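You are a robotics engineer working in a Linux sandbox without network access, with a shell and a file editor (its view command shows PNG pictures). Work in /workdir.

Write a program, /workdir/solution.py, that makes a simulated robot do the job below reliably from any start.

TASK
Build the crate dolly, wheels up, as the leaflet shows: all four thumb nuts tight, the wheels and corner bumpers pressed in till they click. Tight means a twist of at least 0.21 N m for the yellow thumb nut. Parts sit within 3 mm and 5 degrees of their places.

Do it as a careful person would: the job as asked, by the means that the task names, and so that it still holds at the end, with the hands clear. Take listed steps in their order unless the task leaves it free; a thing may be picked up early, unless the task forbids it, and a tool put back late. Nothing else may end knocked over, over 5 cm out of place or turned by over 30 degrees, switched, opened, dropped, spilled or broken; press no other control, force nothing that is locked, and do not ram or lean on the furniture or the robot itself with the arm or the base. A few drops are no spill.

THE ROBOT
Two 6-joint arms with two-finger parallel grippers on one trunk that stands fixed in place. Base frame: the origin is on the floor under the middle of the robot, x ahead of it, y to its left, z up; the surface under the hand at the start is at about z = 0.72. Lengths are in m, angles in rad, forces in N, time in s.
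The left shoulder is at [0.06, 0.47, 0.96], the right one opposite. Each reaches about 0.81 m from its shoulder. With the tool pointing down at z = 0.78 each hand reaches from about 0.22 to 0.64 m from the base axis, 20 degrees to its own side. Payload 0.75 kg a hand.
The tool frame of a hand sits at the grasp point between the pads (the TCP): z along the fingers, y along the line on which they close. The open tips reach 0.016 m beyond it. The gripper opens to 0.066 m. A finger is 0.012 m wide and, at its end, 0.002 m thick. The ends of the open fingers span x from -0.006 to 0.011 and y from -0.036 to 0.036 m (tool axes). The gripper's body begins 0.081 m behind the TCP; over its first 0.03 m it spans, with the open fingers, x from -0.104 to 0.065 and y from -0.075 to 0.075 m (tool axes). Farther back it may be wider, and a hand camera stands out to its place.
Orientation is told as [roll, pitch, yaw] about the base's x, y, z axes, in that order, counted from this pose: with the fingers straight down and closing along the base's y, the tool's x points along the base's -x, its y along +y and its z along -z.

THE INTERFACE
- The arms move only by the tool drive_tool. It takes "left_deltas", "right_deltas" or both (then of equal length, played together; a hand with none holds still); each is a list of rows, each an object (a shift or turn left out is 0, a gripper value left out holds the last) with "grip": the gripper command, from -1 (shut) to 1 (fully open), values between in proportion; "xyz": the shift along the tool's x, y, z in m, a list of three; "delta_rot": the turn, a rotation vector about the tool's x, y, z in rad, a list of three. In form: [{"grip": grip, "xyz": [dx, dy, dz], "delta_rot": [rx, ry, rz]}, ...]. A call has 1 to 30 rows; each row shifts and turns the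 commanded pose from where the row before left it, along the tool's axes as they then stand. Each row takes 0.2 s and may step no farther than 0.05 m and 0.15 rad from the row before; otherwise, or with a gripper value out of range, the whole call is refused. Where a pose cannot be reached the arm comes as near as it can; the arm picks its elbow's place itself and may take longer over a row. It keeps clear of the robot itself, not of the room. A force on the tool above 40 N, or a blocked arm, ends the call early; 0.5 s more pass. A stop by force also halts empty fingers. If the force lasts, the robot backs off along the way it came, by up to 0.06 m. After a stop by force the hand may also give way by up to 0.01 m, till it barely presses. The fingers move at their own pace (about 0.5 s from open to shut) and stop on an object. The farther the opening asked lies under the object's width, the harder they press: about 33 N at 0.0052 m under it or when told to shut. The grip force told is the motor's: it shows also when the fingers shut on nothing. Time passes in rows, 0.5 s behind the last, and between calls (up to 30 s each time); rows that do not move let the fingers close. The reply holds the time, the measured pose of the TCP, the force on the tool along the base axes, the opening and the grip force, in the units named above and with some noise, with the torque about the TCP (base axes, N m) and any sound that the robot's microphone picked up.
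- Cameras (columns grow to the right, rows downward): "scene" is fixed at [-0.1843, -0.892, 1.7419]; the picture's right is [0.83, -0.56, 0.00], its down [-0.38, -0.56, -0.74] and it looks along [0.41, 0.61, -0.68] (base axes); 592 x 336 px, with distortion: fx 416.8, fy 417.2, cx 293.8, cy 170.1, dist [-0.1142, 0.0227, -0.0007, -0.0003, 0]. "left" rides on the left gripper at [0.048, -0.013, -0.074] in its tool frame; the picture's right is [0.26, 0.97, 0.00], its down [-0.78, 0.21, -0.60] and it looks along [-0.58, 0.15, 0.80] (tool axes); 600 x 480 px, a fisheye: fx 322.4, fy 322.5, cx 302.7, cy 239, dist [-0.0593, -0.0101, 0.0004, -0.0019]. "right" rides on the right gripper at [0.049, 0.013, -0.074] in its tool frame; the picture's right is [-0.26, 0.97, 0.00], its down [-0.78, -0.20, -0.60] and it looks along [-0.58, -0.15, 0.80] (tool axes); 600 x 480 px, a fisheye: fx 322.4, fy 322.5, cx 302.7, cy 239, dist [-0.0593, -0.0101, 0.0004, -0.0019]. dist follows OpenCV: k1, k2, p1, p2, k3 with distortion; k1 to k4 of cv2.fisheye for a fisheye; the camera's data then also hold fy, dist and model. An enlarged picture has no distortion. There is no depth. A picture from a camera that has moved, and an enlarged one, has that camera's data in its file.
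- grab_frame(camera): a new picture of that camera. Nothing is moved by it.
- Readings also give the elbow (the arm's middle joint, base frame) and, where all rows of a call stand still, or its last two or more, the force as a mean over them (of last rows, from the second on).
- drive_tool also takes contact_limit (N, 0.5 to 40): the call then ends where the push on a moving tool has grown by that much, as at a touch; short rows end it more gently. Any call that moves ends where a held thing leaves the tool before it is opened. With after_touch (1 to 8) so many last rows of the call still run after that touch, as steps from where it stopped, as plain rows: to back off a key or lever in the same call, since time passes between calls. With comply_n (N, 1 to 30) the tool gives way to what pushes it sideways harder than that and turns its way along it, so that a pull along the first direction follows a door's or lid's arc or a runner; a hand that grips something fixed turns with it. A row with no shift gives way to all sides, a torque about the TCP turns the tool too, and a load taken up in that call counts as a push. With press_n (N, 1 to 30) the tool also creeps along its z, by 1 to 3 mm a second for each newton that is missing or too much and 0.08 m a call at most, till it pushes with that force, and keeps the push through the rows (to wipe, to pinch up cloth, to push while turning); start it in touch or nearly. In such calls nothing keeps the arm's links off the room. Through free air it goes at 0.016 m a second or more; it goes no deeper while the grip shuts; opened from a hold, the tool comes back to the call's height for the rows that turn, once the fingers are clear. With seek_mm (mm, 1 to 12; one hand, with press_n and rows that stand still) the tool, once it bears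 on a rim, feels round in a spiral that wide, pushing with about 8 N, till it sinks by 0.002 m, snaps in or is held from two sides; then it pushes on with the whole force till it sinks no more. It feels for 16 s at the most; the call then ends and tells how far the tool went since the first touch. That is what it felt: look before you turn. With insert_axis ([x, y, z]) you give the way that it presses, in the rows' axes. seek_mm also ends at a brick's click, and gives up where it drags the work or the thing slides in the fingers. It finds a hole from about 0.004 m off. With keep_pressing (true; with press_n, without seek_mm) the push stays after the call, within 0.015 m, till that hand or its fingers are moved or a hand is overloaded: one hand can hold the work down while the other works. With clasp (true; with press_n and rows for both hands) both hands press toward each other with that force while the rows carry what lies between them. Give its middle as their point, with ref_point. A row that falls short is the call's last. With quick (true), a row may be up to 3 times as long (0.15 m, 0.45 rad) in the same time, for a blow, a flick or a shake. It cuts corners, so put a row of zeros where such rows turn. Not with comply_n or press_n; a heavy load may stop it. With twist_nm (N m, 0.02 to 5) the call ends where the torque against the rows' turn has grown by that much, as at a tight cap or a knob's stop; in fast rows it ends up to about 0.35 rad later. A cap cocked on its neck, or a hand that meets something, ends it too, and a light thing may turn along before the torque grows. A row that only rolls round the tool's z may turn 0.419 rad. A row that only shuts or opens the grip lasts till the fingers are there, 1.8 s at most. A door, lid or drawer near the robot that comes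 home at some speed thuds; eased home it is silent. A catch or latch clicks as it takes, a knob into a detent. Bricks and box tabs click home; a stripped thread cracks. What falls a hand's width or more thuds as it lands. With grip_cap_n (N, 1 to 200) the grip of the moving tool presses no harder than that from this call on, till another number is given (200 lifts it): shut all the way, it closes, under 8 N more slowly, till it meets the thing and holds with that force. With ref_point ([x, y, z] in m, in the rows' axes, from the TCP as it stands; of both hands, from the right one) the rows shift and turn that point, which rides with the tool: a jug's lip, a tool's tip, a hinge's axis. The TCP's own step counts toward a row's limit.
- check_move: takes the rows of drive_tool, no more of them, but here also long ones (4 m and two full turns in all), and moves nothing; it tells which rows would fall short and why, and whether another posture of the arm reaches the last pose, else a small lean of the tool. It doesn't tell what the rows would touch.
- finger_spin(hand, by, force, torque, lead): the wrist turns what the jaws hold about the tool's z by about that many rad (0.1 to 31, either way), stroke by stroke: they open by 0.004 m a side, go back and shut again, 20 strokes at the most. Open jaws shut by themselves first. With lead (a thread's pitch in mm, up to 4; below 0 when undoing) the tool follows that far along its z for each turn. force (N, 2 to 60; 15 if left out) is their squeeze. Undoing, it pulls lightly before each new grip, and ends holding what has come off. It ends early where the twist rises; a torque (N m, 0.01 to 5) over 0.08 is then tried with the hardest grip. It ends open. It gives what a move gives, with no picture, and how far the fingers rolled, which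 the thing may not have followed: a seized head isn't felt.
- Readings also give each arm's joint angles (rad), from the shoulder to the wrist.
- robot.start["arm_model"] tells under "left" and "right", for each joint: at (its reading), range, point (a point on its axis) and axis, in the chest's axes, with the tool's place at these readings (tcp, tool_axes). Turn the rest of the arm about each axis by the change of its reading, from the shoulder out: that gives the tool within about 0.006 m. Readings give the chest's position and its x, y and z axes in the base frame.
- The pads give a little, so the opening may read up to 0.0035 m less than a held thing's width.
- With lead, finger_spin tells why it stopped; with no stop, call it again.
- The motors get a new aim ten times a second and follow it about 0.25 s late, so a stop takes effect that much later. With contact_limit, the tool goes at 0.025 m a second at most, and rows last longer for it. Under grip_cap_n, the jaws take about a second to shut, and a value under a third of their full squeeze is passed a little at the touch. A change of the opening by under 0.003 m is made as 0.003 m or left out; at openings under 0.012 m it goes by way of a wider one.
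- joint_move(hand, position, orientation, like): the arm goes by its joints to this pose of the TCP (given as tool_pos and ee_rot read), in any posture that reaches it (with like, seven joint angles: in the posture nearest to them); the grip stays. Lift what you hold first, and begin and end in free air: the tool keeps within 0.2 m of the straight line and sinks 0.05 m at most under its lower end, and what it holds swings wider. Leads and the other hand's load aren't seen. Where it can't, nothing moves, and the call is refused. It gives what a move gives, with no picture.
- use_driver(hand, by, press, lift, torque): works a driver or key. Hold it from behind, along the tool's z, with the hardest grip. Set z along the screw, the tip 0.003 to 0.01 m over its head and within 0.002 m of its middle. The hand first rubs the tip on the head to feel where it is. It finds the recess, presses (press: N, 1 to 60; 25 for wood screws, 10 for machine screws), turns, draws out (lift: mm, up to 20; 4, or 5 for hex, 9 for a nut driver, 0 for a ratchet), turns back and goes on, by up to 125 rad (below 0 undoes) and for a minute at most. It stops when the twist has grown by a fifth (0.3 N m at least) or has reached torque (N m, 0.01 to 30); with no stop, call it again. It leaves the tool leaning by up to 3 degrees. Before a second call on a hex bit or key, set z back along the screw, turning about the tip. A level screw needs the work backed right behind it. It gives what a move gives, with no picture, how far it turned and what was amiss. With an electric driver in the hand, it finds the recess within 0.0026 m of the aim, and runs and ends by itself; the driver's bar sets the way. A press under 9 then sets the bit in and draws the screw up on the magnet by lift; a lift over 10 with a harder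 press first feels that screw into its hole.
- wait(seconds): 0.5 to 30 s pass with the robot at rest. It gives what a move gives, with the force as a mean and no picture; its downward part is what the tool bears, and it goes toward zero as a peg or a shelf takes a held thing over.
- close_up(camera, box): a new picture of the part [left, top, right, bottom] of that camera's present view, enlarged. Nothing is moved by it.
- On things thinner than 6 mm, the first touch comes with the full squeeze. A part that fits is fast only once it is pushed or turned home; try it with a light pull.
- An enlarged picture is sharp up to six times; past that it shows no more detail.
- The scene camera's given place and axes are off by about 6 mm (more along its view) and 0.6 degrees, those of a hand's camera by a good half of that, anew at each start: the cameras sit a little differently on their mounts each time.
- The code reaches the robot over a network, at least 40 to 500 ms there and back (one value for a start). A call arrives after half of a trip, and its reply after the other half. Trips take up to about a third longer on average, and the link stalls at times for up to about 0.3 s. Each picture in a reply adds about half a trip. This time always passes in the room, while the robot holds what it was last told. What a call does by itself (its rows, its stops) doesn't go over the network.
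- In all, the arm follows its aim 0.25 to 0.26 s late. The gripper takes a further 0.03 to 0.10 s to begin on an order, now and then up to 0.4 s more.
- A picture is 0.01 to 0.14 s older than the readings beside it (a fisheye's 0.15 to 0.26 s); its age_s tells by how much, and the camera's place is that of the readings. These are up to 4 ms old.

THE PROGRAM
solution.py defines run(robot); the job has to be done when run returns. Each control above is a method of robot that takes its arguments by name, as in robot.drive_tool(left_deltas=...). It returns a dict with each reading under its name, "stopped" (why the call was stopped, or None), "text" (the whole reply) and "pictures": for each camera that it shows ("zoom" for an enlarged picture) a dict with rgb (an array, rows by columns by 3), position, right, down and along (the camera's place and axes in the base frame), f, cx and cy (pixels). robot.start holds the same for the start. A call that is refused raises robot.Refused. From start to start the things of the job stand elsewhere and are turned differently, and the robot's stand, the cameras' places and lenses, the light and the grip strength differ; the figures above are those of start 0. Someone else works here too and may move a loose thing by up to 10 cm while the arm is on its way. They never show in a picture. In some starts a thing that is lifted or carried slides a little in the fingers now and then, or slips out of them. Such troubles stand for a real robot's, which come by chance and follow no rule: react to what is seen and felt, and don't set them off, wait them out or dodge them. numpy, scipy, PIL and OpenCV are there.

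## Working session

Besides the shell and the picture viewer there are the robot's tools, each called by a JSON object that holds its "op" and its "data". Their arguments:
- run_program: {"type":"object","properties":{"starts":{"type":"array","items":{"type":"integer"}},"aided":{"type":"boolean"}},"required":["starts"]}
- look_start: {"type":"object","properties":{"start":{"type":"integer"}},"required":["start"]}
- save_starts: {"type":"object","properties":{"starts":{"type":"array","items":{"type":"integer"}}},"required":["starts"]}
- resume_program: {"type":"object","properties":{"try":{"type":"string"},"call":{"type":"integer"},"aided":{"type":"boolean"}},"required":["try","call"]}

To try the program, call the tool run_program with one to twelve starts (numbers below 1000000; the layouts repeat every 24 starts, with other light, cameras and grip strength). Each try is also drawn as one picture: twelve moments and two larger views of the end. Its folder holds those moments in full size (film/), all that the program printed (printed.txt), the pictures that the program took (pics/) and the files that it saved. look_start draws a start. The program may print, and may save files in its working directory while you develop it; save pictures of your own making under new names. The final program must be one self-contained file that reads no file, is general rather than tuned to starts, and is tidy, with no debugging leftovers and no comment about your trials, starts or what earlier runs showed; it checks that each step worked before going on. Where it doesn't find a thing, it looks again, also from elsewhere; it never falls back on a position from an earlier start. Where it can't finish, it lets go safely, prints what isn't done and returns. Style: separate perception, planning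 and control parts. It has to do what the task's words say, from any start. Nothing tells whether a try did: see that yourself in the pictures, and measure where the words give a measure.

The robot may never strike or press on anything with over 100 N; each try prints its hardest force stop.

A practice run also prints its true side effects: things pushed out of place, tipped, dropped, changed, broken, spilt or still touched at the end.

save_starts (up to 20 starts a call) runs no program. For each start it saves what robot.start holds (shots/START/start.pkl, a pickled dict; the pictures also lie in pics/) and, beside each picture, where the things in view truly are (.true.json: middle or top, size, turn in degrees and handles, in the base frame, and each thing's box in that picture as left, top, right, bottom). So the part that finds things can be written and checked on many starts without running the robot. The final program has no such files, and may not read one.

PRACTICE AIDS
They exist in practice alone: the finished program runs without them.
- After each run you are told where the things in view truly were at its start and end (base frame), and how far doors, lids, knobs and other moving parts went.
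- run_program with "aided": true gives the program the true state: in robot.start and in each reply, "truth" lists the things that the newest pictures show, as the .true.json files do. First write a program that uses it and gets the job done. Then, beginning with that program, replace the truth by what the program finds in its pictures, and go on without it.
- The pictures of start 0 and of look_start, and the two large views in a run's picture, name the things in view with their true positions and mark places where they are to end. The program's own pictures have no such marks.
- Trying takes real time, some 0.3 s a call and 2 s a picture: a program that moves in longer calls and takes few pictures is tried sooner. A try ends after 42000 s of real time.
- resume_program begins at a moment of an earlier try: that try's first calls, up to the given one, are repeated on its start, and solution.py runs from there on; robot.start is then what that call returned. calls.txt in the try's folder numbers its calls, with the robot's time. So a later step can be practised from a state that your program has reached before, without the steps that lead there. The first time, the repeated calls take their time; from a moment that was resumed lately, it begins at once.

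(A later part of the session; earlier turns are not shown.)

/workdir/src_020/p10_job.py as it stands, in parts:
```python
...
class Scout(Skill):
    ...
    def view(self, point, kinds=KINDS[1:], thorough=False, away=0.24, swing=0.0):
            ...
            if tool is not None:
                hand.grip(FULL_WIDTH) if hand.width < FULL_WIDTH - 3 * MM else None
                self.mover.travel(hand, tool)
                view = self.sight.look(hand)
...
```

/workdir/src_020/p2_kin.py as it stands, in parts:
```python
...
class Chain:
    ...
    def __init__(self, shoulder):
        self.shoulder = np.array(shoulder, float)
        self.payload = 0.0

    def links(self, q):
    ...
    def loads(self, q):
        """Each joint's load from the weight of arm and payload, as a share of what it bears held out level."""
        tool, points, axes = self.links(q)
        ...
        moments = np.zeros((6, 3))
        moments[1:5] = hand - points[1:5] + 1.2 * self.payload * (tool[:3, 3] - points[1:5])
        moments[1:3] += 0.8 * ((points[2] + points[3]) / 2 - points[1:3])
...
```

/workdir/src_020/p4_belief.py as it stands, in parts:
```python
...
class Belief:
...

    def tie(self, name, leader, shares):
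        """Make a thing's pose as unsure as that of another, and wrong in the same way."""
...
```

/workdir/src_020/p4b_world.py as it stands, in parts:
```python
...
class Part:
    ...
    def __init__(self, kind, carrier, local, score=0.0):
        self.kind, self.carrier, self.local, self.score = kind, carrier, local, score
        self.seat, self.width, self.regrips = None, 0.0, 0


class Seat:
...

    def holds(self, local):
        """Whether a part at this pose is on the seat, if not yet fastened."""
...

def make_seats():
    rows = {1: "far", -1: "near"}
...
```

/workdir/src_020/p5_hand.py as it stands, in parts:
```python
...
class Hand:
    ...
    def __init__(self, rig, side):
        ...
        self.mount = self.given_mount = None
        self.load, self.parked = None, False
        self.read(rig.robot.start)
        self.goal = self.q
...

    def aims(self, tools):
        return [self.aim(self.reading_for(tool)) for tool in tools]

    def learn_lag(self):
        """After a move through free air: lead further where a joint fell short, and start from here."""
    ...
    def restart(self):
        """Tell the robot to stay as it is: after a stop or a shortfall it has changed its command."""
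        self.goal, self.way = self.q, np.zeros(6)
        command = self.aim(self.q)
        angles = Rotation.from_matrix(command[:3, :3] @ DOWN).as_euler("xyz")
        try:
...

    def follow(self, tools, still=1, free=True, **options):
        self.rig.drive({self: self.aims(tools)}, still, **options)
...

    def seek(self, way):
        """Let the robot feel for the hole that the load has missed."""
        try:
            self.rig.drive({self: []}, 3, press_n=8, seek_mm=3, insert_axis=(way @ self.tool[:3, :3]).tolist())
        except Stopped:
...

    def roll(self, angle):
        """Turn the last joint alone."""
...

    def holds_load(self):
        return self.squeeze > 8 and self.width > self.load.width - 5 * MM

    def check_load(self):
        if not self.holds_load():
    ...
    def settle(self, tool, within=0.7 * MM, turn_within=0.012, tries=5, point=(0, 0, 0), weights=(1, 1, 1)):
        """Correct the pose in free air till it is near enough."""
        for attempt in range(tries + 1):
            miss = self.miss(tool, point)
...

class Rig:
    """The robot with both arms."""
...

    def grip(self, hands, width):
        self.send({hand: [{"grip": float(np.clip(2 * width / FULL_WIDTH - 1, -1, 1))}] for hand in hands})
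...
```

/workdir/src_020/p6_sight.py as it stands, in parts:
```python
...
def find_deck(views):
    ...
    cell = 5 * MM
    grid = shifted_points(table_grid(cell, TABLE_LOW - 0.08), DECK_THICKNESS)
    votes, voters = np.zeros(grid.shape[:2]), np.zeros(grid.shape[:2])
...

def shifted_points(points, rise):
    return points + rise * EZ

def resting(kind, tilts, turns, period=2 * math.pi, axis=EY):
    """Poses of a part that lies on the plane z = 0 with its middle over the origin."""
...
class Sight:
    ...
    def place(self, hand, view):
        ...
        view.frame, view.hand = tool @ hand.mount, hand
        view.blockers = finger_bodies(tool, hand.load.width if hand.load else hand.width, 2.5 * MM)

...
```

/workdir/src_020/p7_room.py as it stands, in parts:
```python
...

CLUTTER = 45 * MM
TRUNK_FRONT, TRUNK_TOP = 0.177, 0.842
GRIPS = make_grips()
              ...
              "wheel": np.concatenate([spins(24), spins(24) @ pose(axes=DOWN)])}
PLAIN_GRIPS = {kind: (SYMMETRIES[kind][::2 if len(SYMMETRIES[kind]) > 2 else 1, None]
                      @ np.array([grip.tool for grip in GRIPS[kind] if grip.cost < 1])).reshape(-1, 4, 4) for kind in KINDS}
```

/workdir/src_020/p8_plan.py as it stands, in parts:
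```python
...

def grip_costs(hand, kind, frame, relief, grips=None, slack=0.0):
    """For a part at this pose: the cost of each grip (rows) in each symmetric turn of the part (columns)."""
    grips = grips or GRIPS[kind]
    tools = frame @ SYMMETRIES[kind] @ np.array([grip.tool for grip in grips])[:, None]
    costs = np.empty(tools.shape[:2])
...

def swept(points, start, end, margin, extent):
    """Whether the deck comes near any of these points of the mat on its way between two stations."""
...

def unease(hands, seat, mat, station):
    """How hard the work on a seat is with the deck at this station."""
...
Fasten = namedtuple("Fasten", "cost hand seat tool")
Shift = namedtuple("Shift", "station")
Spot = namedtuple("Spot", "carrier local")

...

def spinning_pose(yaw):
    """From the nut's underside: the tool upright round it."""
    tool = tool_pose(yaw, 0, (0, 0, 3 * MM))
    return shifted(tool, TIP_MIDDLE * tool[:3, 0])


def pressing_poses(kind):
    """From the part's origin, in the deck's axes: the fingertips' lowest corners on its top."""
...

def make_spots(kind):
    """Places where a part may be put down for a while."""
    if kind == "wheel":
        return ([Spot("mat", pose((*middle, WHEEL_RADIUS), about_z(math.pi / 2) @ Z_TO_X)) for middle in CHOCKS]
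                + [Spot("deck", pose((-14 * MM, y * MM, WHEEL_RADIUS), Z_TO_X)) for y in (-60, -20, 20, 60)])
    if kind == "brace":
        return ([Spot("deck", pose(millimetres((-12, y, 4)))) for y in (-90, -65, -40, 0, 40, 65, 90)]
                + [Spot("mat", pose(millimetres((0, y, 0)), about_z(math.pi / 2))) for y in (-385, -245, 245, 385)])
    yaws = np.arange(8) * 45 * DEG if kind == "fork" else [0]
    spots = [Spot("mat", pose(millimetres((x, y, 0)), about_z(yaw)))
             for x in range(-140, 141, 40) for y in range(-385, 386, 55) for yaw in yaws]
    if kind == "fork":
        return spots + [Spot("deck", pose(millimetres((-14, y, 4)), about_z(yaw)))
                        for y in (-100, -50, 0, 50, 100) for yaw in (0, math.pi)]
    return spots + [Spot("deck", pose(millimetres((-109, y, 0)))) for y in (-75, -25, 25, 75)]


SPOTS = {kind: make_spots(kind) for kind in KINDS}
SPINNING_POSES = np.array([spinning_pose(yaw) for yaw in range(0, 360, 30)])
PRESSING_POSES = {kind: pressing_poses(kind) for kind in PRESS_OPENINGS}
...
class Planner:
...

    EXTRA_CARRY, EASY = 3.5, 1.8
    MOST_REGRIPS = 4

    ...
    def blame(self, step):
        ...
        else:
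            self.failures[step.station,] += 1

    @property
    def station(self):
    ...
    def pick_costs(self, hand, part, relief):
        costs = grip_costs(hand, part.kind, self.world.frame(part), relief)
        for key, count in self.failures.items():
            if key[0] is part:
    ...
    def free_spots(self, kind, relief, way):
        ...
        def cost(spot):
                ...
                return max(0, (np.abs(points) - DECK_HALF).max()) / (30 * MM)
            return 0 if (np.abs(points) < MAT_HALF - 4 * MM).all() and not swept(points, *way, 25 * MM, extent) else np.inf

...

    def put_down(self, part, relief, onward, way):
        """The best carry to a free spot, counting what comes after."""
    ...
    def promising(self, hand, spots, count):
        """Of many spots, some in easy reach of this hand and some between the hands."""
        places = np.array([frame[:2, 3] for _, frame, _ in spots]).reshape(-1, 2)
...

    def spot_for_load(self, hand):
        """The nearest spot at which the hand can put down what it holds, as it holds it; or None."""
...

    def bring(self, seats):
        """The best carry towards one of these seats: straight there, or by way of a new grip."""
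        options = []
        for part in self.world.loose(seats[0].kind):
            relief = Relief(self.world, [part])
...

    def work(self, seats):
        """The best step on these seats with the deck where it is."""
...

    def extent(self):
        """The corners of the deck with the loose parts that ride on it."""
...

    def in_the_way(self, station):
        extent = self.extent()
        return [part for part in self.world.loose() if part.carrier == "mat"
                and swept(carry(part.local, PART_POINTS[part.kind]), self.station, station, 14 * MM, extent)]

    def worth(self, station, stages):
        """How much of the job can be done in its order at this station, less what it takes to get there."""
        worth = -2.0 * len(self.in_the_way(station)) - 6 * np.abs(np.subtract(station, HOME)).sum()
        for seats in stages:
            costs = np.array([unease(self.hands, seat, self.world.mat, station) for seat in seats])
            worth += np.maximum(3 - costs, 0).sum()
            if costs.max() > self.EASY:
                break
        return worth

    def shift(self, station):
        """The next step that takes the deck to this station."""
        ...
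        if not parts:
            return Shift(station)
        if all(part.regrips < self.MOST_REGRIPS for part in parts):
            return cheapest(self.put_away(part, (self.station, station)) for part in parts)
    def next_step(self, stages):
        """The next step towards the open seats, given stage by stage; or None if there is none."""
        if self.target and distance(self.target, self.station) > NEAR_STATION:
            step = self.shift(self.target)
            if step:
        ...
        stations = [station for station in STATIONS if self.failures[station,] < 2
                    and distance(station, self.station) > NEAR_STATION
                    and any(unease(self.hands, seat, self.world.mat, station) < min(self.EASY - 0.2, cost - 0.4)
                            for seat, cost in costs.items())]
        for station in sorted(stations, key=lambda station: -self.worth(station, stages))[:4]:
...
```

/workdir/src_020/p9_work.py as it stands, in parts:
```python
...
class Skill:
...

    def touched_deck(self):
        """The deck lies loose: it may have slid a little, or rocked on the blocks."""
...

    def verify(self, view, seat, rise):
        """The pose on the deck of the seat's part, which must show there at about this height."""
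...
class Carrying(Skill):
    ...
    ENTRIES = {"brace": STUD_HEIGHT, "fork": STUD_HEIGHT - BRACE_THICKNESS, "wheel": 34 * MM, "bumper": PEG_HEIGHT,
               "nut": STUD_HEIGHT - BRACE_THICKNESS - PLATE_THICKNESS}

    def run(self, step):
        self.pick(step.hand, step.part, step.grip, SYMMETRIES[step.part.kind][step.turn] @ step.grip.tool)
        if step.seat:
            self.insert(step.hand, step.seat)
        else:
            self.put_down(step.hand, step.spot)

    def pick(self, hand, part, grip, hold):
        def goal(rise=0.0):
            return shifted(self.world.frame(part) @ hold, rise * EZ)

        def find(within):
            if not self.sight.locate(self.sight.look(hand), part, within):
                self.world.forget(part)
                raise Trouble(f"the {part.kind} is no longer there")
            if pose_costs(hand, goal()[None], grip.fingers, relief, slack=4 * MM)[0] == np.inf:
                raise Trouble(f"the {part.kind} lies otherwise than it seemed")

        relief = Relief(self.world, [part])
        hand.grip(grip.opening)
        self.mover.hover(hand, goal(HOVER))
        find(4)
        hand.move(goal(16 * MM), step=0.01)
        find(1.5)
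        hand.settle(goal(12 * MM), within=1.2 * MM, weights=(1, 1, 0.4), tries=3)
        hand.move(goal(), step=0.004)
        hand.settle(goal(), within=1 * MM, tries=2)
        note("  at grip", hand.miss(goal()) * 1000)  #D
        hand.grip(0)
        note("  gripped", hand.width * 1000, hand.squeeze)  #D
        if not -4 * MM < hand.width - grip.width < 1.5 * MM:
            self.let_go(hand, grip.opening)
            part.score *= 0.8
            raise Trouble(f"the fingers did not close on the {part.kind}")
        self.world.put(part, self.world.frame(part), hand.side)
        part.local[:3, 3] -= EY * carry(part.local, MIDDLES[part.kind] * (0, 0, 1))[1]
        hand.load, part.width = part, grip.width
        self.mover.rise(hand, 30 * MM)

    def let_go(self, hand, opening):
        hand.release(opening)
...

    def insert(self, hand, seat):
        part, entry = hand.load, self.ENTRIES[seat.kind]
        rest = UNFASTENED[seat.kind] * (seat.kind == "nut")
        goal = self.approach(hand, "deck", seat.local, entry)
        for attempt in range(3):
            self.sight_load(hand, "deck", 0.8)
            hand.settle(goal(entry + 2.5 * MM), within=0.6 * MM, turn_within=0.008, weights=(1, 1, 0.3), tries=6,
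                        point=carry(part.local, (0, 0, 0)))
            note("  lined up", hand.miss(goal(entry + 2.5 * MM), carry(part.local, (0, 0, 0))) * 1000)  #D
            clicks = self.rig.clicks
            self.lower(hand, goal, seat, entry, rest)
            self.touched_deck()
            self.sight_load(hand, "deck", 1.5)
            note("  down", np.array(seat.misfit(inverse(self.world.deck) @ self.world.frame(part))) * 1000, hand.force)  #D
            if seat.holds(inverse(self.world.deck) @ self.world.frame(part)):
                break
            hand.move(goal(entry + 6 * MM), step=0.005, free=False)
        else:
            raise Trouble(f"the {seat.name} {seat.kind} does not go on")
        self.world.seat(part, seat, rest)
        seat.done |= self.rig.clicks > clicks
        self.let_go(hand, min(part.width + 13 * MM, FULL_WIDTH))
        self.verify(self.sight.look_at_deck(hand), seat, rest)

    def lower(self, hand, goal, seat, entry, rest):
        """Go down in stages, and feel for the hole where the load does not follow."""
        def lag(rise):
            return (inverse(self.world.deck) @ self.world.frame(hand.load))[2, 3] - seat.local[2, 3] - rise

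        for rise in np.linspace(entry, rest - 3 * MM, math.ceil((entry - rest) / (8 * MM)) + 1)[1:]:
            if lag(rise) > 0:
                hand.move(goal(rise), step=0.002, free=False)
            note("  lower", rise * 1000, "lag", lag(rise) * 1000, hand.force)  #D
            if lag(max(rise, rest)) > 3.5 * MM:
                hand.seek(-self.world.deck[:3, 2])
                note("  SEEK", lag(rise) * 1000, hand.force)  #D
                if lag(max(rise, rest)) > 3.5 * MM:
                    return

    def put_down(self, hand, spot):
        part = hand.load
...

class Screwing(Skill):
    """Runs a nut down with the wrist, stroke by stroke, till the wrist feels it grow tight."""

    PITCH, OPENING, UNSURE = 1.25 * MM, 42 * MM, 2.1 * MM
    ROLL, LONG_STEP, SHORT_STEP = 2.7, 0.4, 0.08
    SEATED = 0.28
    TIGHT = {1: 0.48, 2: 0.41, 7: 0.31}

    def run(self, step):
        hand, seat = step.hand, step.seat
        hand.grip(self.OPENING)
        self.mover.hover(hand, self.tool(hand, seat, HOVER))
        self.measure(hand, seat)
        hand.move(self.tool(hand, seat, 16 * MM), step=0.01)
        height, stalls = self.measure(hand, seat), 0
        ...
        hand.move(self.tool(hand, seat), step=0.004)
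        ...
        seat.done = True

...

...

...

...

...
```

```bash
cd /workdir/tmp; cat > e1.py <<'E'
from ed import *
# ---------------- hand
f='p5_hand.py'
sub(f,"        self.load, self.parked = None, False\n","        self.load, self.held_width, self.parked = None, 0.0, False\n")
between(f,"    def aims(self, tools):","    def learn_lag",'''    def aims(self, tools, force=(0, 0, 0), point=(0, 0, 0)):
        """The commands for these poses, with the joints wound up to press with this force at a point of the tool."""
        commands = []
        for tool in tools:
            q = self.reading_for(tool)
            torques = self.chain.jacobian(q).T @ np.r_[force, np.cross(tool[:3, :3] @ point, force)]
            commands.append(self.aim(q + torques / self.STIFFNESS))
        return commands

    def relaxed(self):
        """The command under which the joints rest where they are, in the middle of their friction."""
        self.goal, self.way = self.q, np.zeros(6)
        return self.aim(self.q)

''')
sub(f,"""        self.goal, self.way = self.q, np.zeros(6)
        command = self.aim(self.q)
        angles""","""        command = self.relaxed()
        angles""")
between(f,"    def follow(self, tools","    def seek",'''    def follow(self, tools, still=1, free=True, force=(0, 0, 0), point=(0, 0, 0), quick=False):
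        self.rig.drive({self: self.aims(tools, force, point)}, still, quick=quick)
        if free:
            self.learn_lag()

''')
sub(f,"""            self.rig.drive({self: []}, 3, press_n=8, seek_mm=3, insert_axis=(way @ self.tool[:3, :3]).tolist())""",
"""            self.rig.send({self: [{}] * 3}, press_n=8, seek_mm=3, insert_axis=(way @ self.tool[:3, :3]).tolist())""")
between(f,"    def roll(self","    def check_load",'''    def holds_load(self):
        return self.squeeze > 8 and self.width > self.held_width - 4 * MM

''')
between(f,"        for attempt in range(tries + 1):","class Rig",'''        far_off = 0
        for attempt in range(tries + 1):
            miss = self.miss(tool, point)
            if np.linalg.norm(miss[:3] * weights) < within and np.linalg.norm(miss[3:]) < turn_within:
                return
            far_off = (far_off + 1) * (np.linalg.norm(miss[:3]) > 5 * MM + within)
            if far_off == 3:
                self.trim *= 0
                raise Trouble("something is in the way of the hand")
            if attempt < tries:
                self.follow([tool])

    def grip(self, width):
        if width == 0 or abs(width - self.width) > 2 * MM:
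            self.rig.drive({self: []}, 0, width)

    def release(self, width):
        """Stop pushing and twisting, then open the jaws."""
        self.rig.drive({self: [self.relaxed()]}, 1, width)


''')
between(f,"    def grip(self, hands, width):",None,'''    def drive(self, commands, still=1, width=None, quick=False):
        """Take the hands through lists of commanded poses of equal length, rest, and then set the jaws."""
        rows = {hand: [] for hand in commands}
        for targets in zip(*commands.values()):
            count = max(len(line(hand.command, target, 0.045, 0.44 if quick else 0.14))
                        for hand, target in zip(commands, targets))
            for hand, target in zip(commands, targets):
                start = hand.command
                for k in range(count):
                    after = blend(start, target, (k + 1) / count)
                    step = inverse(hand.command) @ after
                    rows[hand].append({"xyz": step[:3, 3].tolist(), "delta_rot": turn_vector(step).tolist()})
                    hand.command = after
        last = [{}] * still + ([] if width is None else [{"grip": float(min(2 * width / FULL_WIDTH - 1, 1))}])
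        rows = {hand: steps + last for hand, steps in rows.items()}
        for first in range(0, len(next(iter(rows.values()))), self.ROWS):
            self.send({hand: steps[first:first + self.ROWS] for hand, steps in rows.items()}, quick=quick)
''')
sub('p2_kin.py',"        self.payload = 0.0\n","")
sub('p2_kin.py',"hand - points[1:5] + 1.2 * self.payload * (tool[:3, 3] - points[1:5])","hand - points[1:5]")
sub('p2_kin.py',"from the weight of arm and payload,","from the weight of the arm,")
# ---------------- belief, world
sub('p4_belief.py',"    def tie(self",'''    def loosen_about(self, name, pivot, angle):
        """The thing may have turned about an upright axis through the pivot."""
        twist = angle * np.r_[np.cross(EZ, self.frames[name][:3, 3] - pivot), EZ]
        self.covariance[self.slots[name], self.slots[name]] += np.outer(twist, twist)

    def tie(self''')
f='p4b_world.py'
sub(f,"        self.seat, self.width, self.regrips = None, 0.0, 0\n","        self.seat, self.width, self.regrips = None, 0.0, 0\n        self.twists = []\n")
between(f,"    def holds(self, local)","def make_seats",'''    def holds(self, local, slack=1.0):
        """Whether a part at this pose is on the seat, if not yet fastened."""
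        aside, rise, angle = self.misfit(local)
        return aside < 3 * MM * slack and -3 * MM * slack < rise < UNFASTENED[self.kind] + 2.5 * MM and angle < 0.12 * slack


''')
f='p6_sight.py'
sub(f,"finger_bodies(tool, hand.load.width if hand.load else hand.width, 2.5 * MM)","finger_bodies(tool, hand.width + 0.5 * MM, 2.5 * MM)")
sub(f,"shifted_points(table_grid(cell, TABLE_LOW - 0.08), DECK_THICKNESS)","table_grid(cell, TABLE_LOW - 0.08) + DECK_THICKNESS * EZ")
between(f,"def shifted_points","def resting","")
# ---------------- room
f='p7_room.py'
sub(f,"CLUTTER = 45 * MM\n",'''def skews(middle):
    """Small turns of the hand about this point of a part, which the closing jaws then force on the part."""
    return [twisted(np.eye(4), np.array([0, 0, 0, 0, roll, yaw]) * DEG, middle)
            for roll in (-13, 0, 13) for yaw in (-18, 0, 18) if roll or yaw]


CLUTTER = 45 * MM
''')
sub(f,"PLAIN_GRIPS = ",'''PICK_TURNS = dict(SYMMETRIES, fork=np.array([np.eye(4), *skews(millimetres((0, -3, 27)))]))
PLAIN_GRIPS = ''')
# ---------------- plan
f='p8_plan.py'
sub(f,'''def grip_costs(hand, kind, frame, relief, grips=None, slack=0.0):
    """For a part at this pose: the cost of each grip (rows) in each symmetric turn of the part (columns)."""''',
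'''def grip_costs(hand, kind, frame, relief, grips=None, slack=0.0, turns=SYMMETRIES):
    """For a part at this pose: the cost of each grip (rows) in each turn about the part (columns)."""''')
sub(f,"tools = frame @ SYMMETRIES[kind] @ np.array([grip.tool for grip in grips])[:, None]","tools = frame @ turns[kind] @ np.array([grip.tool for grip in grips])[:, None]")
between(f,"def swept(","def unease",'''def clearances(points, start, end, extent):
    """How far the deck stays from these points of the mat, at each moment of its way between two stations."""
    offsets = points[:, None, :2] - np.linspace(start, end, 12)
    return np.maximum(extent[0] - offsets, offsets - extent[1]).max(-1).min(0)


def peg_hold(hand, pitch):
    """On the deck: the tool round the near peg on its side."""
    return tool_pose(0, pitch, (-PEG_X, math.copysign(PEG_Y, hand.chain.shoulder[1]), 2 * MM))


def clear_of_trunk(hand, tool):
    x, _, z = carry(tool, BODY_POINTS[hand.side]).T
    return np.maximum(x - TRUNK_FRONT, z - TRUNK_TOP).min() > 6 * MM


''')
sub(f,'Shift = namedtuple("Shift", "station")','Shift = namedtuple("Shift", "station pitch")')
sub(f,'Spot = namedtuple("Spot", "carrier local")','Spot = namedtuple("Spot", "carrier local plain", defaults=[False])')
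between(f,"def spinning_pose","def pressing_poses",'''def spinning_pose(yaw):
    """From the nut's underside: the pads round the nut, and the middle of the wrist on its axis."""
    return tool_pose(yaw, -math.asin(TIP_MIDDLE / (Chain.HAND + TIP)) / DEG, (0, 0, 5.5 * MM))


''')
between(f,"def make_spots","SPOTS = ",'''def make_spots(kind):
    """Places where a part may be put down for a while; the plain ones lie in a grid on the mat."""
    if kind == "brace":
        return ([Spot("deck", pose(millimetres((-12, y, 4)))) for y in (-90, -65, -40, 0, 40, 65, 90)]
                + [Spot("deck", pose(millimetres((-116, 0, 0))))]
                + [Spot("mat", pose(millimetres((0, y, 0)), about_z(math.pi / 2))) for y in (-385, -245, 245, 385)])
    spots = [Spot("mat", pose((x * MM, y * MM, AXLE_REACH * (kind == "wheel")), about_z(yaw * DEG)), True)
             for x in range(-140, 141, 40) for y in range(-385, 386, 55)
             for yaw in range(0, 360, 45 if kind == "fork" else 360)]
    if kind == "wheel":
        spots += [Spot("mat", pose((*middle, WHEEL_RADIUS), about_z(math.pi / 2) @ Z_TO_X)) for middle in CHOCKS]
        return spots + [Spot("deck", pose((-14 * MM, y * MM, WHEEL_RADIUS), Z_TO_X)) for y in (-60, -20, 20, 60)]
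    if kind == "fork":
        return spots + [Spot("deck", pose(millimetres((-14, y, 4)), about_z(yaw)))
                        for y in (-100, -50, 0, 50, 100) for yaw in (0, math.pi)]
    return spots + [Spot("deck", pose(millimetres((-109, y, 0)))) for y in (-75, -25, 25, 75)]


''')
sub(f,"            self.failures[step.station,] += 1\n","            self.failures[step.station,] += 1\n            self.target = None\n")
sub(f,"""        costs = grip_costs(hand, part.kind, self.world.frame(part), relief)
        for key""","""        costs = grip_costs(hand, part.kind, self.world.frame(part), relief, turns=PICK_TURNS)
        costs[:, len(SYMMETRIES[part.kind]):] += self.SKEWED
        for key""")
sub(f,"    EXTRA_CARRY, EASY = 3.5, 1.8\n","    EXTRA_CARRY, SKEWED, EASY, HOPELESS = 3.5, 5.0, 1.8, 16.0\n")
between(f,"            return 0 if (np.abs(points) < MAT_HALF","    def put_down",'''            fits = (np.abs(points) < MAT_HALF - 4 * MM).all() and clearances(points, *way, extent).min() > 25 * MM
            return 1.0 * (spot.plain and kind == "wheel") if fits else np.inf

        extent, points = self.extent(), PART_POINTS[kind]
        spots = [spot for spot in SPOTS[kind] if cost(spot) < np.inf]
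        frames = np.array([self.world.carrier_frame(spot.carrier) @ spot.local for spot in spots]).reshape(-1, 4, 4)
        costs = relief.crowding(frames, points, (-3 if kind == "wheel" else -0.7) * MM) + [*map(cost, spots)]
        costs += 4 * (relief.gaps(frames, points, Relief.WIDE) < -5 * MM) * [spot.carrier == "mat" for spot in spots]
        return [(spot, frame, cost) for spot, frame, cost in zip(spots, frames, costs) if cost < np.inf]

''')
between(f,'        """Of many spots, some',"    def spot_for_load",'''        """The special spots, and of the plain ones some in easy reach of this hand and some between the hands."""
        places = np.array([frame[:2, 3] for _, frame, _ in spots]).reshape(-1, 2)
        crowding = 0.1 * np.array([cost for _, _, cost in spots])
        reaches = {h: np.linalg.norm(places - h.chain.shoulder[:2], axis=1) for h in self.hands.values()}
        return {*(k for k, (spot, _, _) in enumerate(spots) if not spot.plain),
                *np.argsort(np.abs(reaches[hand] - 0.42) + crowding)[:count],
                *np.argsort(np.max(list(reaches.values()), axis=0) + crowding)[:count // 2]}

''')
sub(f,"""    def bring(self, seats):
        \"\"\"The best carry towards one of these seats: straight there, or by way of a new grip.\"\"\"
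        options = []
        for part in self.world.loose(seats[0].kind):""","""    def bring(self, parts, seats):
        \"\"\"The best carry of one of these parts towards one of these seats: straight there, or by way of a new grip.\"\"\"
        options = []
        for part in parts:""")
between(f,"    def work(self, seats)","    def extent",'''    def blocks(self, part, seat):
        """Whether a loose part lies on a seat or close to it."""
        points = carry(self.world.deck @ seat.local, PART_POINTS[seat.kind])
        return part.carrier == "deck" and self.world.body(part).distance(points).min() < 4 * MM

    def work(self, seats):
        """The best step on these seats with the deck where it is; what lies in their way goes first."""
        empty = [seat for seat in seats if not seat.part]
        for part in self.world.loose():
            if any(self.blocks(part, seat) for seat in seats) and part.regrips < self.MOST_REGRIPS:
                step = empty and part.kind == empty[0].kind and self.bring([part], empty)
                step = step or self.put_away(part, (self.station,) * 2)
                if step and step.cost < self.HOPELESS:
                    return step
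        step = cheapest(self.fasten(seat) for seat in seats if seat.part)
        return step or (self.bring(self.world.loose(empty[0].kind), empty) if empty else None)

''')
between(f,"    def in_the_way","    def worth",'''    def in_the_way(self, station):
        """The parts on the mat that the deck would come close to, and closer than it is."""
        extent = self.extent()
        gaps = {part: clearances(carry(part.local, PART_POINTS[part.kind]), self.station, station, extent)
                for part in self.world.loose() if part.carrier == "mat"}
        return [part for part, gap in gaps.items() if gap.min() < min(14 * MM, gap[0] - 1 * MM)]

    def peg_pitch(self, station):
        """A pitch with which the hands can hold the near pegs here and at the station; or None."""
        decks = self.world.deck, self.world.mat @ resting_deck(station)
        for pitch in (8, 0, -8, -15, -22):
            tools = [(hand, deck @ peg_hold(hand, pitch)) for hand in self.hands.values() for deck in decks]
            if all(clear_of_trunk(hand, tool) and strain(hand.chain, tool, 2 * MM) < np.inf for hand, tool in tools):
                return pitch

''')
sub(f,"            return Shift(station)\n","            return Shift(station, self.peg_pitch(station))\n")
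sub(f,"""                    and distance(station, self.station) > NEAR_STATION
                    and any(unease(self.hands, seat, self.world.mat, station) < min(self.EASY - 0.2, cost - 0.4)
                            for seat, cost in costs.items())]""","""                    and distance(station, self.station) > NEAR_STATION and self.peg_pitch(station) is not None
                    and any(unease(self.hands, seat, self.world.mat, station) < min(self.EASY - 0.2, cost - 0.4)
                            for seat, cost in costs.items())]""")
sub(f,"        if self.target and distance(self.target, self.station) > NEAR_STATION:\n","        if self.target and distance(self.target, self.station) > NEAR_STATION and self.peg_pitch(self.target) is not None:\n")
E
python3 e1.py; cat > e2.py <<'E'
from ed import *
f='p9_work.py'
between(f,"    def touched_deck","    def verify",'''    def touched_deck(self, hard=False):
        """The deck lies loose: it may have slid a little, or rocked on the blocks."""
        self.rig.belief.loosen("deck", spreads(2, 0.4, 0.008, 0.012) if hard else spreads(0.7, 0.1, 0.002, 0.004))

''')
between(f,'''               "nut": STUD_HEIGHT - BRACE''',"    def let_go",'''               "nut": STUD_HEIGHT - BRACE_THICKNESS - PLATE_THICKNESS}
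    TAIL_HOLE = np.array([0, STUD - PIN, 0])

    def run(self, step):
        self.pick(step.hand, step.part, step.grip, step.turn)
        if step.seat:
            self.insert(step.hand, step.seat)
        else:
            self.put_down(step.hand, step.spot)

    def pick(self, hand, part, grip, turn):
        def goal(rise=0.0):
            return shifted(self.world.frame(part) @ PICK_TURNS[part.kind][turn] @ grip.tool, rise * EZ)

        def find(within):
            if not self.sight.locate(self.sight.look(hand), part, within):
                self.world.forget(part)
                raise Trouble(f"the {part.kind} is no longer there")
            if pose_costs(hand, goal()[None], grip.fingers, relief, slack=4 * MM)[0] == np.inf:
                raise Trouble(f"the {part.kind} lies otherwise than it seemed")

        relief, skewed = Relief(self.world, [part]), turn >= len(SYMMETRIES[part.kind])
        hand.grip(grip.opening + 8 * MM * skewed)
        self.mover.hover(hand, goal(HOVER))
        find(4)
        hand.move(goal(16 * MM), step=0.01)
        find(1.5)
        hand.settle(goal(12 * MM), within=1.2 * MM, weights=(1, 1, 0.4), tries=3)
        hand.move(goal(), step=0.004)
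        hand.settle(goal(), within=1 * MM, tries=2)
        note("  at grip", hand.miss(goal()) * 1000)  #D
        hand.grip(0)
        note("  gripped", hand.width * 1000, hand.squeeze)  #D
        if not -(7.5 if part.kind == "bumper" else 4) * MM < hand.width - grip.width < (6 if skewed else 1.5) * MM:
            self.let_go(hand, grip.opening)
            part.score *= 0.8
            raise Trouble(f"the fingers did not close on the {part.kind}")
        self.world.put(part, hand.tool @ inverse(grip.tool) if skewed else self.world.frame(part), hand.side)
        part.local[:3, 3] -= EY * carry(part.local, MIDDLES[part.kind] * (0, 0, 1))[1]
        hand.load, hand.held_width, part.width = part, min(hand.width, grip.width), grip.width
        self.mover.rise(hand, 30 * MM)

''')
between(f,"    def insert(self, hand, seat)","    def put_down",'''    def insert(self, hand, seat):
        part, entry = hand.load, self.ENTRIES[seat.kind]
        rest = UNFASTENED[seat.kind] * (seat.kind == "nut")
        goal, clicks = self.approach(hand, "deck", seat.local, entry), self.rig.clicks
        for attempt in range(4):
            self.sight_load(hand, "deck", 1.5 if attempt else 0.8)
            if seat.kind == "fork":
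                entered = self.hook_tail(hand, goal, seat, entry, (-1) ** attempt)
            else:
                entered = self.line_up(hand, goal(entry + 2.5 * MM), (0, 0, 0))
            sought = entered and self.lower(hand, goal, seat, entry - 6 * MM * (seat.kind == "fork"), rest)
            if entered:
                self.touched_deck(sought)
                self.sight_load(hand, "deck", 1.5)
                note("  down", np.array(seat.misfit(self.on_deck(part))) * 1000, hand.force)  #D
                if seat.holds(self.on_deck(part), slack=1.8):
                    break
            hand.move(goal(entry + 6 * MM), step=0.005, free=False)
            self.touched_deck(sought)
        else:
            raise Trouble(f"the {seat.name} {seat.kind} does not go on")
        self.world.seat(part, seat, rest)
        seat.done |= self.rig.clicks > clicks
        self.let_go(hand, min(part.width + 13 * MM, FULL_WIDTH))
        self.touched_deck(sought)
        self.verify(self.sight.look_at_deck(hand), seat, rest)

    def on_deck(self, part):
        return inverse(self.world.deck) @ self.world.frame(part)

    def line_up(self, hand, tool, point):
        """Settle at this pose, minding this point of the load; tells whether it is near enough to go down."""
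        point = carry(hand.load.local, point)
        hand.settle(tool, within=0.6 * MM, turn_within=0.01, weights=(1, 1, 0.3), tries=6, point=point)
        note("  lined up", hand.miss(tool, point) * 1000)  #D
        return np.linalg.norm(hand.miss(tool, point)[:2]) < 2 * MM

    def hook_tail(self, hand, goal, seat, entry, side):
        """Bring the hole in a fork's tail down over its stud; tells whether it went on.

        A tail that misses swings up between the pads and slides outwards as it does,
        so the hand aims a little short and sways the tail while it goes down.
        """
        def swayed(depth, sway):
            frame = self.world.deck @ seat.local
            twist = np.r_[0.4 * MM * frame[:3, 1], side * sway / (PIN - STUD) * frame[:3, 2]]
            return twisted(goal(entry - depth), twist, frame[:3, 3])

        if not self.line_up(hand, swayed(-2 * MM, 0), self.TAIL_HOLE):
            return False
        depths = np.arange(-1, 7.1, 0.5)
        sways = np.interp(depths, (2, 3, 4.5, 6, 7), (0, 1.3, -1.3, 1.3, 0))
        hand.follow([swayed(depth * MM, sway * MM) for depth, sway in zip(depths, sways)], free=False)
        self.touched_deck()
        self.sight_load(hand, "deck", 1.6)
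        hole = carry(inverse(seat.local) @ self.on_deck(hand.load), self.TAIL_HOLE) - self.TAIL_HOLE
        note("  hooked", hole * 1000, np.array(seat.misfit(self.on_deck(hand.load))) * 1000, hand.force)  #D
        return hole[2] < entry - 2.2 * MM and math.hypot(*hole[:2]) < 3 * MM

    def lower(self, hand, goal, seat, entry, rest):
        """Go down in stages, and feel for the hole where the load does not follow; tells whether that was needed."""
        def lag(rise):
            return self.on_deck(hand.load)[2, 3] - seat.local[2, 3] - rise

        sought = False
        for rise in np.linspace(entry, rest - 3 * MM, math.ceil((entry - rest) / (8 * MM)) + 1)[1:]:
            if lag(rise) > 0:
                hand.move(goal(rise), step=0.002, free=False)
            note("  lower", rise * 1000, "lag", lag(rise) * 1000, hand.force)  #D
            if lag(max(rise, rest)) > 3.5 * MM:
                sought = True
                hand.seek(-self.world.deck[:3, 2])
                note("  SEEK", lag(rise) * 1000, (self.on_deck(hand.load) - seat.local)[:2, 3] * 1000, hand.force)  #D
                if lag(max(rise, rest)) > 3.5 * MM:
                    break
                dragged = (self.on_deck(hand.load) - seat.local)[:3, 3] * (1, 1, 0)
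                self.rig.belief.frames["deck"] = self.world.deck @ pose(0.7 * dragged)
        return sought

''')
between(f,"class Screwing","class Pressing",'''class Screwing(Skill):
    """Runs a nut down with the wrist, stroke by stroke, till the wrist feels it grow tight."""

    PITCH, OPENING, UNSURE = 1.25 * MM, 42 * MM, 2.2 * MM
    ROLL, LONG_STEP, SHORT_STEP = 2.7, 0.3, 0.08
    SEATED = 0.2
    TIGHT = {1: 0.48, 2: 0.41, 4: 0.36}

    def run(self, step):
        hand, seat = step.hand, step.seat
        hand.grip(self.OPENING)
        self.mover.hover(hand, self.tool(hand, seat, -self.ROLL, HOVER))
        self.measure(hand, seat)
        hand.move(self.tool(hand, seat, -self.ROLL, 14 * MM), step=0.01)
        height, stalls = self.measure(hand, seat), 0
        hand.settle(self.tool(hand, seat, -self.ROLL, 12 * MM), within=1.5 * MM, weights=(1, 1, 0.4), tries=3)
        hand.move(self.tool(hand, seat, -self.ROLL), step=0.004)
        while stalls < 3 and not self.stroke(hand, seat, height):
            hand.settle(self.tool(hand, seat, self.ROLL), within=2.5 * MM, turn_within=0.2, tries=2)
            hand.follow(self.turning(hand, seat, self.ROLL, -self.ROLL), quick=True)
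            before, height = height, self.measure(hand, seat)
            stalls += before - height < 0.25 * self.PITCH
        self.mover.rise(hand, 35 * MM)
        seat.leeway += 0.5 * MM
        if stalls == 3 or self.measure(hand, seat) > 1.8 * MM + seat.leeway:
            seat.part.twists = []
            raise Trouble(f"the {seat.name} nut does not run home")
        seat.done = True

    def measure(self, hand, seat):
        """How far the nut still is above its seat."""
        local = self.verify(self.sight.look_at_deck(hand), seat, seat.misfit(seat.part.local)[1])
        seat.part.local = shifted(seat.local, max(0, seat.misfit(local)[1]) * EZ)
        return seat.misfit(local)[1]

    def tool(self, hand, seat, roll, rise=0.0):
        """The tool round the nut, with the last joint at this angle."""
        frame = self.world.deck @ shifted(seat.part.local, rise * EZ)
        return frame @ spinning_pose((hand.chain.solve(frame @ spinning_pose(0))[5] - roll) / DEG)

    def turning(self, hand, seat, start, end, sink=0.0):
        shares = np.linspace(0, 1, math.ceil(abs(end - start) / 0.4) + 1)[1:]
        return [self.tool(hand, seat, start + share * (end - start), -sink * share) for share in shares]

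    def stroke(self, hand, seat, height):
        """Grip the nut and turn it, at one go as far as it is sure to run free; tells whether it is tight."""
        roll = np.clip((height - self.UNSURE) / self.PITCH * 2 * math.pi - self.ROLL, -self.ROLL, self.ROLL)
        hand.settle(self.tool(hand, seat, -self.ROLL), within=0.9 * MM, turn_within=0.015, tries=3)
        hand.grip(0)
        note("  on nut", hand.width * 1000, hand.miss(self.tool(hand, seat, -self.ROLL)) * 1000)  #D
        try:
            if roll > -self.ROLL:
                hand.follow(self.turning(hand, seat, -self.ROLL, roll, 1 * MM), free=False, force=-2 * EZ, quick=True)
                note("  free", roll, hand.miss(self.tool(hand, seat, roll)) * 1000, hand.force, -hand.torque[2] * -1)  #D
            return self.tighten(hand, seat, roll)
        finally:
            hand.release(self.OPENING)
            self.touched_deck(hard=roll < self.ROLL)

    def tighten(self, hand, seat, roll):
        """Turn by feel to the end of the stroke, bearing down so that the deck stays; tells whether it is tight."""
        twists, deck, turned = seat.part.twists, self.world.deck, 0.0
        step = self.SHORT_STEP
        while roll < self.ROLL:
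            roll = min(roll + step, self.ROLL)
            hand.follow([self.tool(hand, seat, roll, -1 * MM)], free=False, force=-(10 + 8 * ramp(turned, 0.01, 0.05)) * EZ)
            twists.append(-hand.torque @ hand.tool[:3, 2])
            note("  turn %.2f lag %.0f twist %.2f" % (roll, (hand.goal - hand.q)[5] * 1000, twists[-1]), hand.force, hand.width * 1000, hand.miss(self.tool(hand, seat, roll))[:3] * 1000)  #D
            if twists[-1] > self.SEATED:
                self.touched_deck()
                self.rig.belief.loosen_about("deck", self.world.frame(seat.part)[:3, 3], 0.3 * step)
                self.sight.look_at_deck(hand)
                turned = -twist_between(deck, self.world.deck)[5]
                note("  turned", turned * 1000)  #D
            if self.is_tight(twists, turned):
                return True
            step = self.SHORT_STEP if max(twists[-2:]) > self.SEATED else self.LONG_STEP
        return False

    def is_tight(self, twists, turned):
        """By the hardest twists felt, or by the deck's going round with the nut."""
        return (any(np.greater(twists, twist).sum() >= count for count, twist in self.TIGHT.items())
                or turned > 0.06 and max(twists) > 0.39 - 0.7 * turned)


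''')
sub(f,"hand.push(goal(0), -force * self.world.deck[:3, 2], (TIP_MIDDLE, 0, TIP))","hand.follow([goal(0)], free=False, force=-force * self.world.deck[:3, 2], point=(TIP_MIDDLE, 0, TIP))")
sub(f,"""        self.touched_deck()
        self.mover.rise(hand, 25 * MM)""","""        self.touched_deck(hard=True)
        self.mover.rise(hand, 25 * MM)""")
sub(f,"            self.reach(hand)\n        self.rig.grip(hands, 0)\n","            self.reach(hand, peg_hold(hand, step.pitch))\n        self.rig.drive({hand: [] for hand in hands}, 0, 0)\n")
sub(f,"""    def reach(self, hand):
        def goal(rise):
            return self.world.deck @ tool_pose(0, 8, (-PEG_X, math.copysign(PEG_Y, hand.chain.shoulder[1]), 2 * MM + rise))
""","""    def reach(self, hand, hold):
        def goal(rise):
            return self.world.deck @ shifted(hold, rise * EZ)
""")
sub(f,"        self.rig.grip(holds, self.OPENING)\n","        self.rig.drive({hand: [hand.relaxed()] for hand in holds}, 1, self.OPENING)\n")
sub('p10_job.py',"                hand.grip(FULL_WIDTH) if hand.width < FULL_WIDTH - 3 * MM else None\n","                hand.grip(FULL_WIDTH)\n")
E
python3 e2.py; cd ../src; python3 -c "
from p10_job import *
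T=spinning_pose(30); print(T[:3,3]-Chain.HAND*T[:3,2], carry(T,(TIP_MIDDLE,0,TIP)))
"; cd ../tmp; sed -i 's/T=w.frame(p)@SYMMETRIES\[p.kind\]\[st.turn\]/T=w.frame(p)@PICK_TURNS[p.kind][st.turn]/; s/out.append(.<<%d,%d>>.%tuple(np.round(np.array(st.station)\*1000)))/out.append("<<%d,%d p%d>>"%(*np.round(np.array(st.station)*1000),st.pitch))/' t_plan.py; python3 t_stuck.py 020_start14 020_start19 020_start21 020_start12:171 020_start18:110 | grep -- '->'
```

```text
[0.  0.  0.2] [0. 0. 0.]
   -> Shift(station=(-0.094, -0.055), pitch=8)
   -> carry left fork [ 89. 168.  -0.] grip 4 cost 9.8 to near left
   -> carry left wheel [-190.  189.   13.] grip 19 cost 2.5 to ('mat', array([140., 385.,  19.]))
   -> carry right fork [  55. -173.    4.] grip 7 cost 1.9 to far right
   -> carry left brace [-135. -172.   10.] grip 4 cost 3.7 to ('deck', array([-12.,  40.,   4.]))
```

```bash
cd /workdir/tmp; (timeout 500 python3 t_plan.py 0 1 3 4 5 6 0:13 > o1.txt &  timeout 500 python3 t_plan.py 7 8 9 10 11 5:18 10:19 > o2.txt; wait); cat o1.txt o2.txt | sed -E 's/ (fl|fr)[0-9]+//g' | cut -c1-420
```

```text
0 (0, 0) 6s n32 top862 [2, 4, 4, 4, 4] Rbr:n0/0 Rbr:f31/31 Rfo:fr8/8 Lfo:fl15/16 Lfo:nl0/0 Rfo:nr0/0 Lnu:nl0/0 Rnu:nr7/8 <<-50,22 p8>> Lnu:fl1/1 Rnu:fr14/11 Rwh:fr0/1 Lwh:fl46/44!8 Rwh:nr39/49!10 Lwh:nl40/49!10 Lbu:fl0/1 Rbu:fr7/8 <<40,0 p8>> Lbu:nl2/0 Rbu:nr15/24
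1 (0, -0.05) 6s n32 top861 [2, 4, 4, 4, 4] Rbr:n0/0 Rbr:f24/24 Rfo:fr0/0 Lfo:nl0/0 Rfo:nr1/0 Lfo:fl24/24 Rnu:fr5/8 Lnu:nl7/8 Rnu:nr9/8 <<-50,55 p8>> Lnu:fl12/11 Rwh:fr1/1 Lwh:fl45/44!9 Rwh:nr41/49!10 Lwh:nl40/49!10 Lbu:fl1/1 Rbu:fr4/1 <<40,0 p8>> Rbu:nr8/0 Lbu:nl6/12
3 (0.05, 0.05) 7s n34 top862 [2, 4, 4, 4, 4] Lbr:n8/8 Rbr:@d-12,-9016/16 Rfo:@m60,-3850/0 <<-94,-11 p8>> Lbr:f24/24 Rfo:fr0/2 Lfo:fl1/2 Lfo:nl1/2 Rfo:nr8/8 Lnu:fl1/2 Rnu:fr1/2 Lnu:nl4/2 Rnu:nr15/44 Rwh:fr0/2 Rwh:nr25/28 Lwh:fl45/43!8 Lwh:nl40/48!10 Lbu:fl0/2 Rbu:fr1/2 <<40,0 p8>> Lbu:nl1/0 Rbu:nr5/8
4 (0, 0.05) 7s n32 top850 [2, 4, 4, 4, 4] Lbr:n0/0 Lbr:f31/31 Lfo:fl8/8 Rfo:fr16/16 Rfo:nr1/0 Lfo:nl1/0 Rnu:nr2/0 Lnu:nl12/12 <<-50,-11 p8>> Rnu:fr1/1 Lnu:fl7/11 Rwh:fr24/29 Lwh:fl44/44!7 Rwh:nr39/49!10 Lwh:nl40/49!10 Lbu:fl0/1 Rbu:fr4/1 <<40,0 p8>> Rbu:nr9/8 Lbu:nl10/12
5 (0.1, 0.05) 7s n35 top866 [2, 4, 3, 4, 5] Lbr:n24/24 Rbr:@d-12,-9024/24!6 Rfo:@m-140,-3300/0 Rfo:@m60,-38516/16 <<-135,-22 p8>> Rbr:f16/16 Rfo:fr0/0 Lfo:fl0/0 Rfo:nr0/0 Lfo:nl8/8 Rnu:fr1/0 Lnu:fl1/0 Lnu:nl9/8 MISSING nut Rwh:fr1/0 Lwh:fl45/45!8 <<-50,0 p8>> Rwh:nr15/1 Lwh:nl45/44!10 Lbu:fl12/12 Rbu:fr9/24 <<40,0 p8>> Rbu:nr1/0 Lbu:nl14/12
6 (0.05, -0.1) 6s n33 top866 [2, 4, 4, 4, 4] Rbr:n0/0 Rbr:f24/24 Rfo:fr8/8 Lfo:nl16/16 Rfo:nr13/12 <<-94,0 p8>> Lfo:fl16/16 Rnu:fr0/2 Rnu:nr1/2 Lnu:nl8/7 Lnu:fl31/30 Rwh:fr0/2 Lwh:fl15/15 Lwh:nl40/48!9 Rwh:@m105,-32835/55!13 Rwh:nr0/2 Rbu:fr0/2 Lbu:fl14/16 <<40,0 p8>> Lbu:nl0/0 Rbu:nr8/8
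0 (0, -0.1) 7s n35 top866 [2, 4, 4, 4, 4] Rbr:f8/8 Rbr:n0/0 Rfo:fr0/0 Rfo:nr0/0 Lfo:nl7/8 Rnu:@m-20,-2750/0 <<-94,22 p-8>> Lfo:fl8/8 Rnu:fr0/2 Rnu:fl8/6 Lnu:nl1/2 Rnu:nr14/11 Rwh:fr0/2 Lwh:fl41/48!8 Rwh:@m105,-32849/40!13 Rwh:nr0/2 Lwh:@d-14,2041/48!14 Rwh:nl2/2 Lbu:fl0/2 Rbu:fr7/8 <<40,0 p-8>> Lbu:nl2/0 Rbu:nr15/24
7 (0.05, 0.05) 7s n36 top862 [2, 4, 4, 4, 4] Lbr:n8/8 Lnu:@m-20,3853/0 Lnu:@m60,2754/8 Rbr:@d-12,-9016/16 Rfo:@m-20,-3850/0 <<-94,0 p8>> Lbr:f24/24 Rfo:fr0/2 Lfo:fl0/2 Rfo:nr0/2 Lfo:nl8/8 Lnu:fl0/2 Rnu:fr6/6 Lnu:nl0/2 Rnu:nr1/2 Lwh:fl0/2 Rwh:fr0/2 Lwh:nl39/48!10 Rwh:nr40/48!10 Lbu:fl0/2 Rbu:fr1/8 <<40,0 p8>> Rbu:nr11/12 Lbu:nl9/12
8 (0.05, -0.05) 7s n34 top861 [2, 4, 4, 4, 4] Rbr:n0/0 Rbr:@d-12,024/24 <<-94,-22 p8>> Rbr:f2/2 Rfo:fr0/2 Lfo:fl16/16 Rfo:nr0/2 Lfo:nl16/16 Rnu:fr1/2 Lnu:nl0/2 Rnu:nr12/30 <<-94,55 p8>> Lnu:fl7/6 Rwh:fr1/2 Lwh:fl39/48!8 Lwh:nl41/48!10 Rwh:nr40/48!10 Lbu:fl0/2 Rbu:fr1/2 <<40,0 p8>> Lbu:nl2/0 Rbu:nr7/8
9 (0, 0) 6s n32 top865 [2, 4, 4, 4, 4] Rbr:n0/0 Rbr:f31/31 Rfo:fr8/8 Lfo:fl16/16 Lfo:nl0/0 Rfo:nr1/0 Rnu:nr1/0 Lnu:nl8/8 <<-50,0 p8>> Rnu:fr1/1 Lnu:fl12/11 Rwh:fr0/1 Rwh:nr1/1 Lwh:fl44/44!7 Lwh:nl40/49!10 Lbu:fl2/1 Rbu:fr1/1 <<40,0 p8>> Lbu:nl5/0 Rbu:nr12/12
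10 (0.1, -0.1) 6s n34 top866 [2, 4, 5, 4, 4] Rbr:n0/0 Rbr:@d-12,-4016/16 <<-135,0 p8>> Rbr:f0/0 Rfo:fr0/0 Lfo:nl0/0 Rfo:nr12/12 Lfo:fl24/24 Lnu:nl5/8 Rnu:fr1/0 Lnu:fl31/31 Rnu:nr34/38 Rwh:fr1/0 Lwh:fl30/15 <<-50,22 p8>> Rwh:nr15/1 Lwh:nl45/44!9 Rbu:fr3/8 Lbu:fl30/30 <<40,0 p8>> Rbu:nr8/8 Lbu:nl8/8
11 (0, 0) 6s n32 top863 [2, 4, 4, 4, 4] Rbr:n0/0 Rbr:f31/31 Rfo:fr8/8 Lfo:fl16/16 Lfo:nl0/0 Rfo:nr1/0 Rnu:nr6/0 Lnu:nl12/12 <<-50,22 p8>> Rnu:fr7/7 Lnu:fl12/11 Lwh:fl0/1 Rwh:fr0/1 Lwh:nl40/49!10 Rwh:nr40/49!10 Lbu:fl0/1 Rbu:fr1/1 <<40,0 p8>> Rbu:nr1/0 Lbu:nl4/12
5 (0.1, 0.1) 7s n34 top868 [2, 4, 3, 4, 5] Lbr:n16/16 Rfo:@m-100,-3850/0 Lbr:@d-12,4031/31 <<-135,-44 p8>> Lbr:f16/16 Rfo:fr0/0 Lfo:fl0/0 Lfo:nl8/8 Rfo:nr16/16 Lnu:fl7/8 Rnu:fr8/8 Lnu:nl8/8 MISSING nut Rwh:fr1/0 Lwh:fl45/45!9 <<-50,0 p8>> Rwh:nr15/1 Lwh:nl45/44!10 Lbu:fl12/11 Rbu:fr4/23 <<40,0 p8>> Rbu:nr1/0 Lbu:nl12/12
10 (0.1, -0.05) 7s n35 top866 [2, 4, 5, 4, 4] Rbr:n8/8 Lwh:@m-100,3851/0 Rbr:@d-12,-4031/31 <<-135,44 p8>> Rbr:f8/8 Rfo:fr0/0 Lfo:fl0/0 Rfo:nr12/12 Lfo:nl16/16 Lnu:fl8/8 Lnu:nl3/0 Rnu:fr1/0 Rnu:nr26/31 Rwh:fr1/0 Lwh:fl15/0 <<-50,11 p8>> Rwh:nr15/1 Lwh:nl40/49!9 Rbu:fr2/11 Lbu:fl24/23 <<40,0 p8>> Rbu:nr8/8 Lbu:nl11/12
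```

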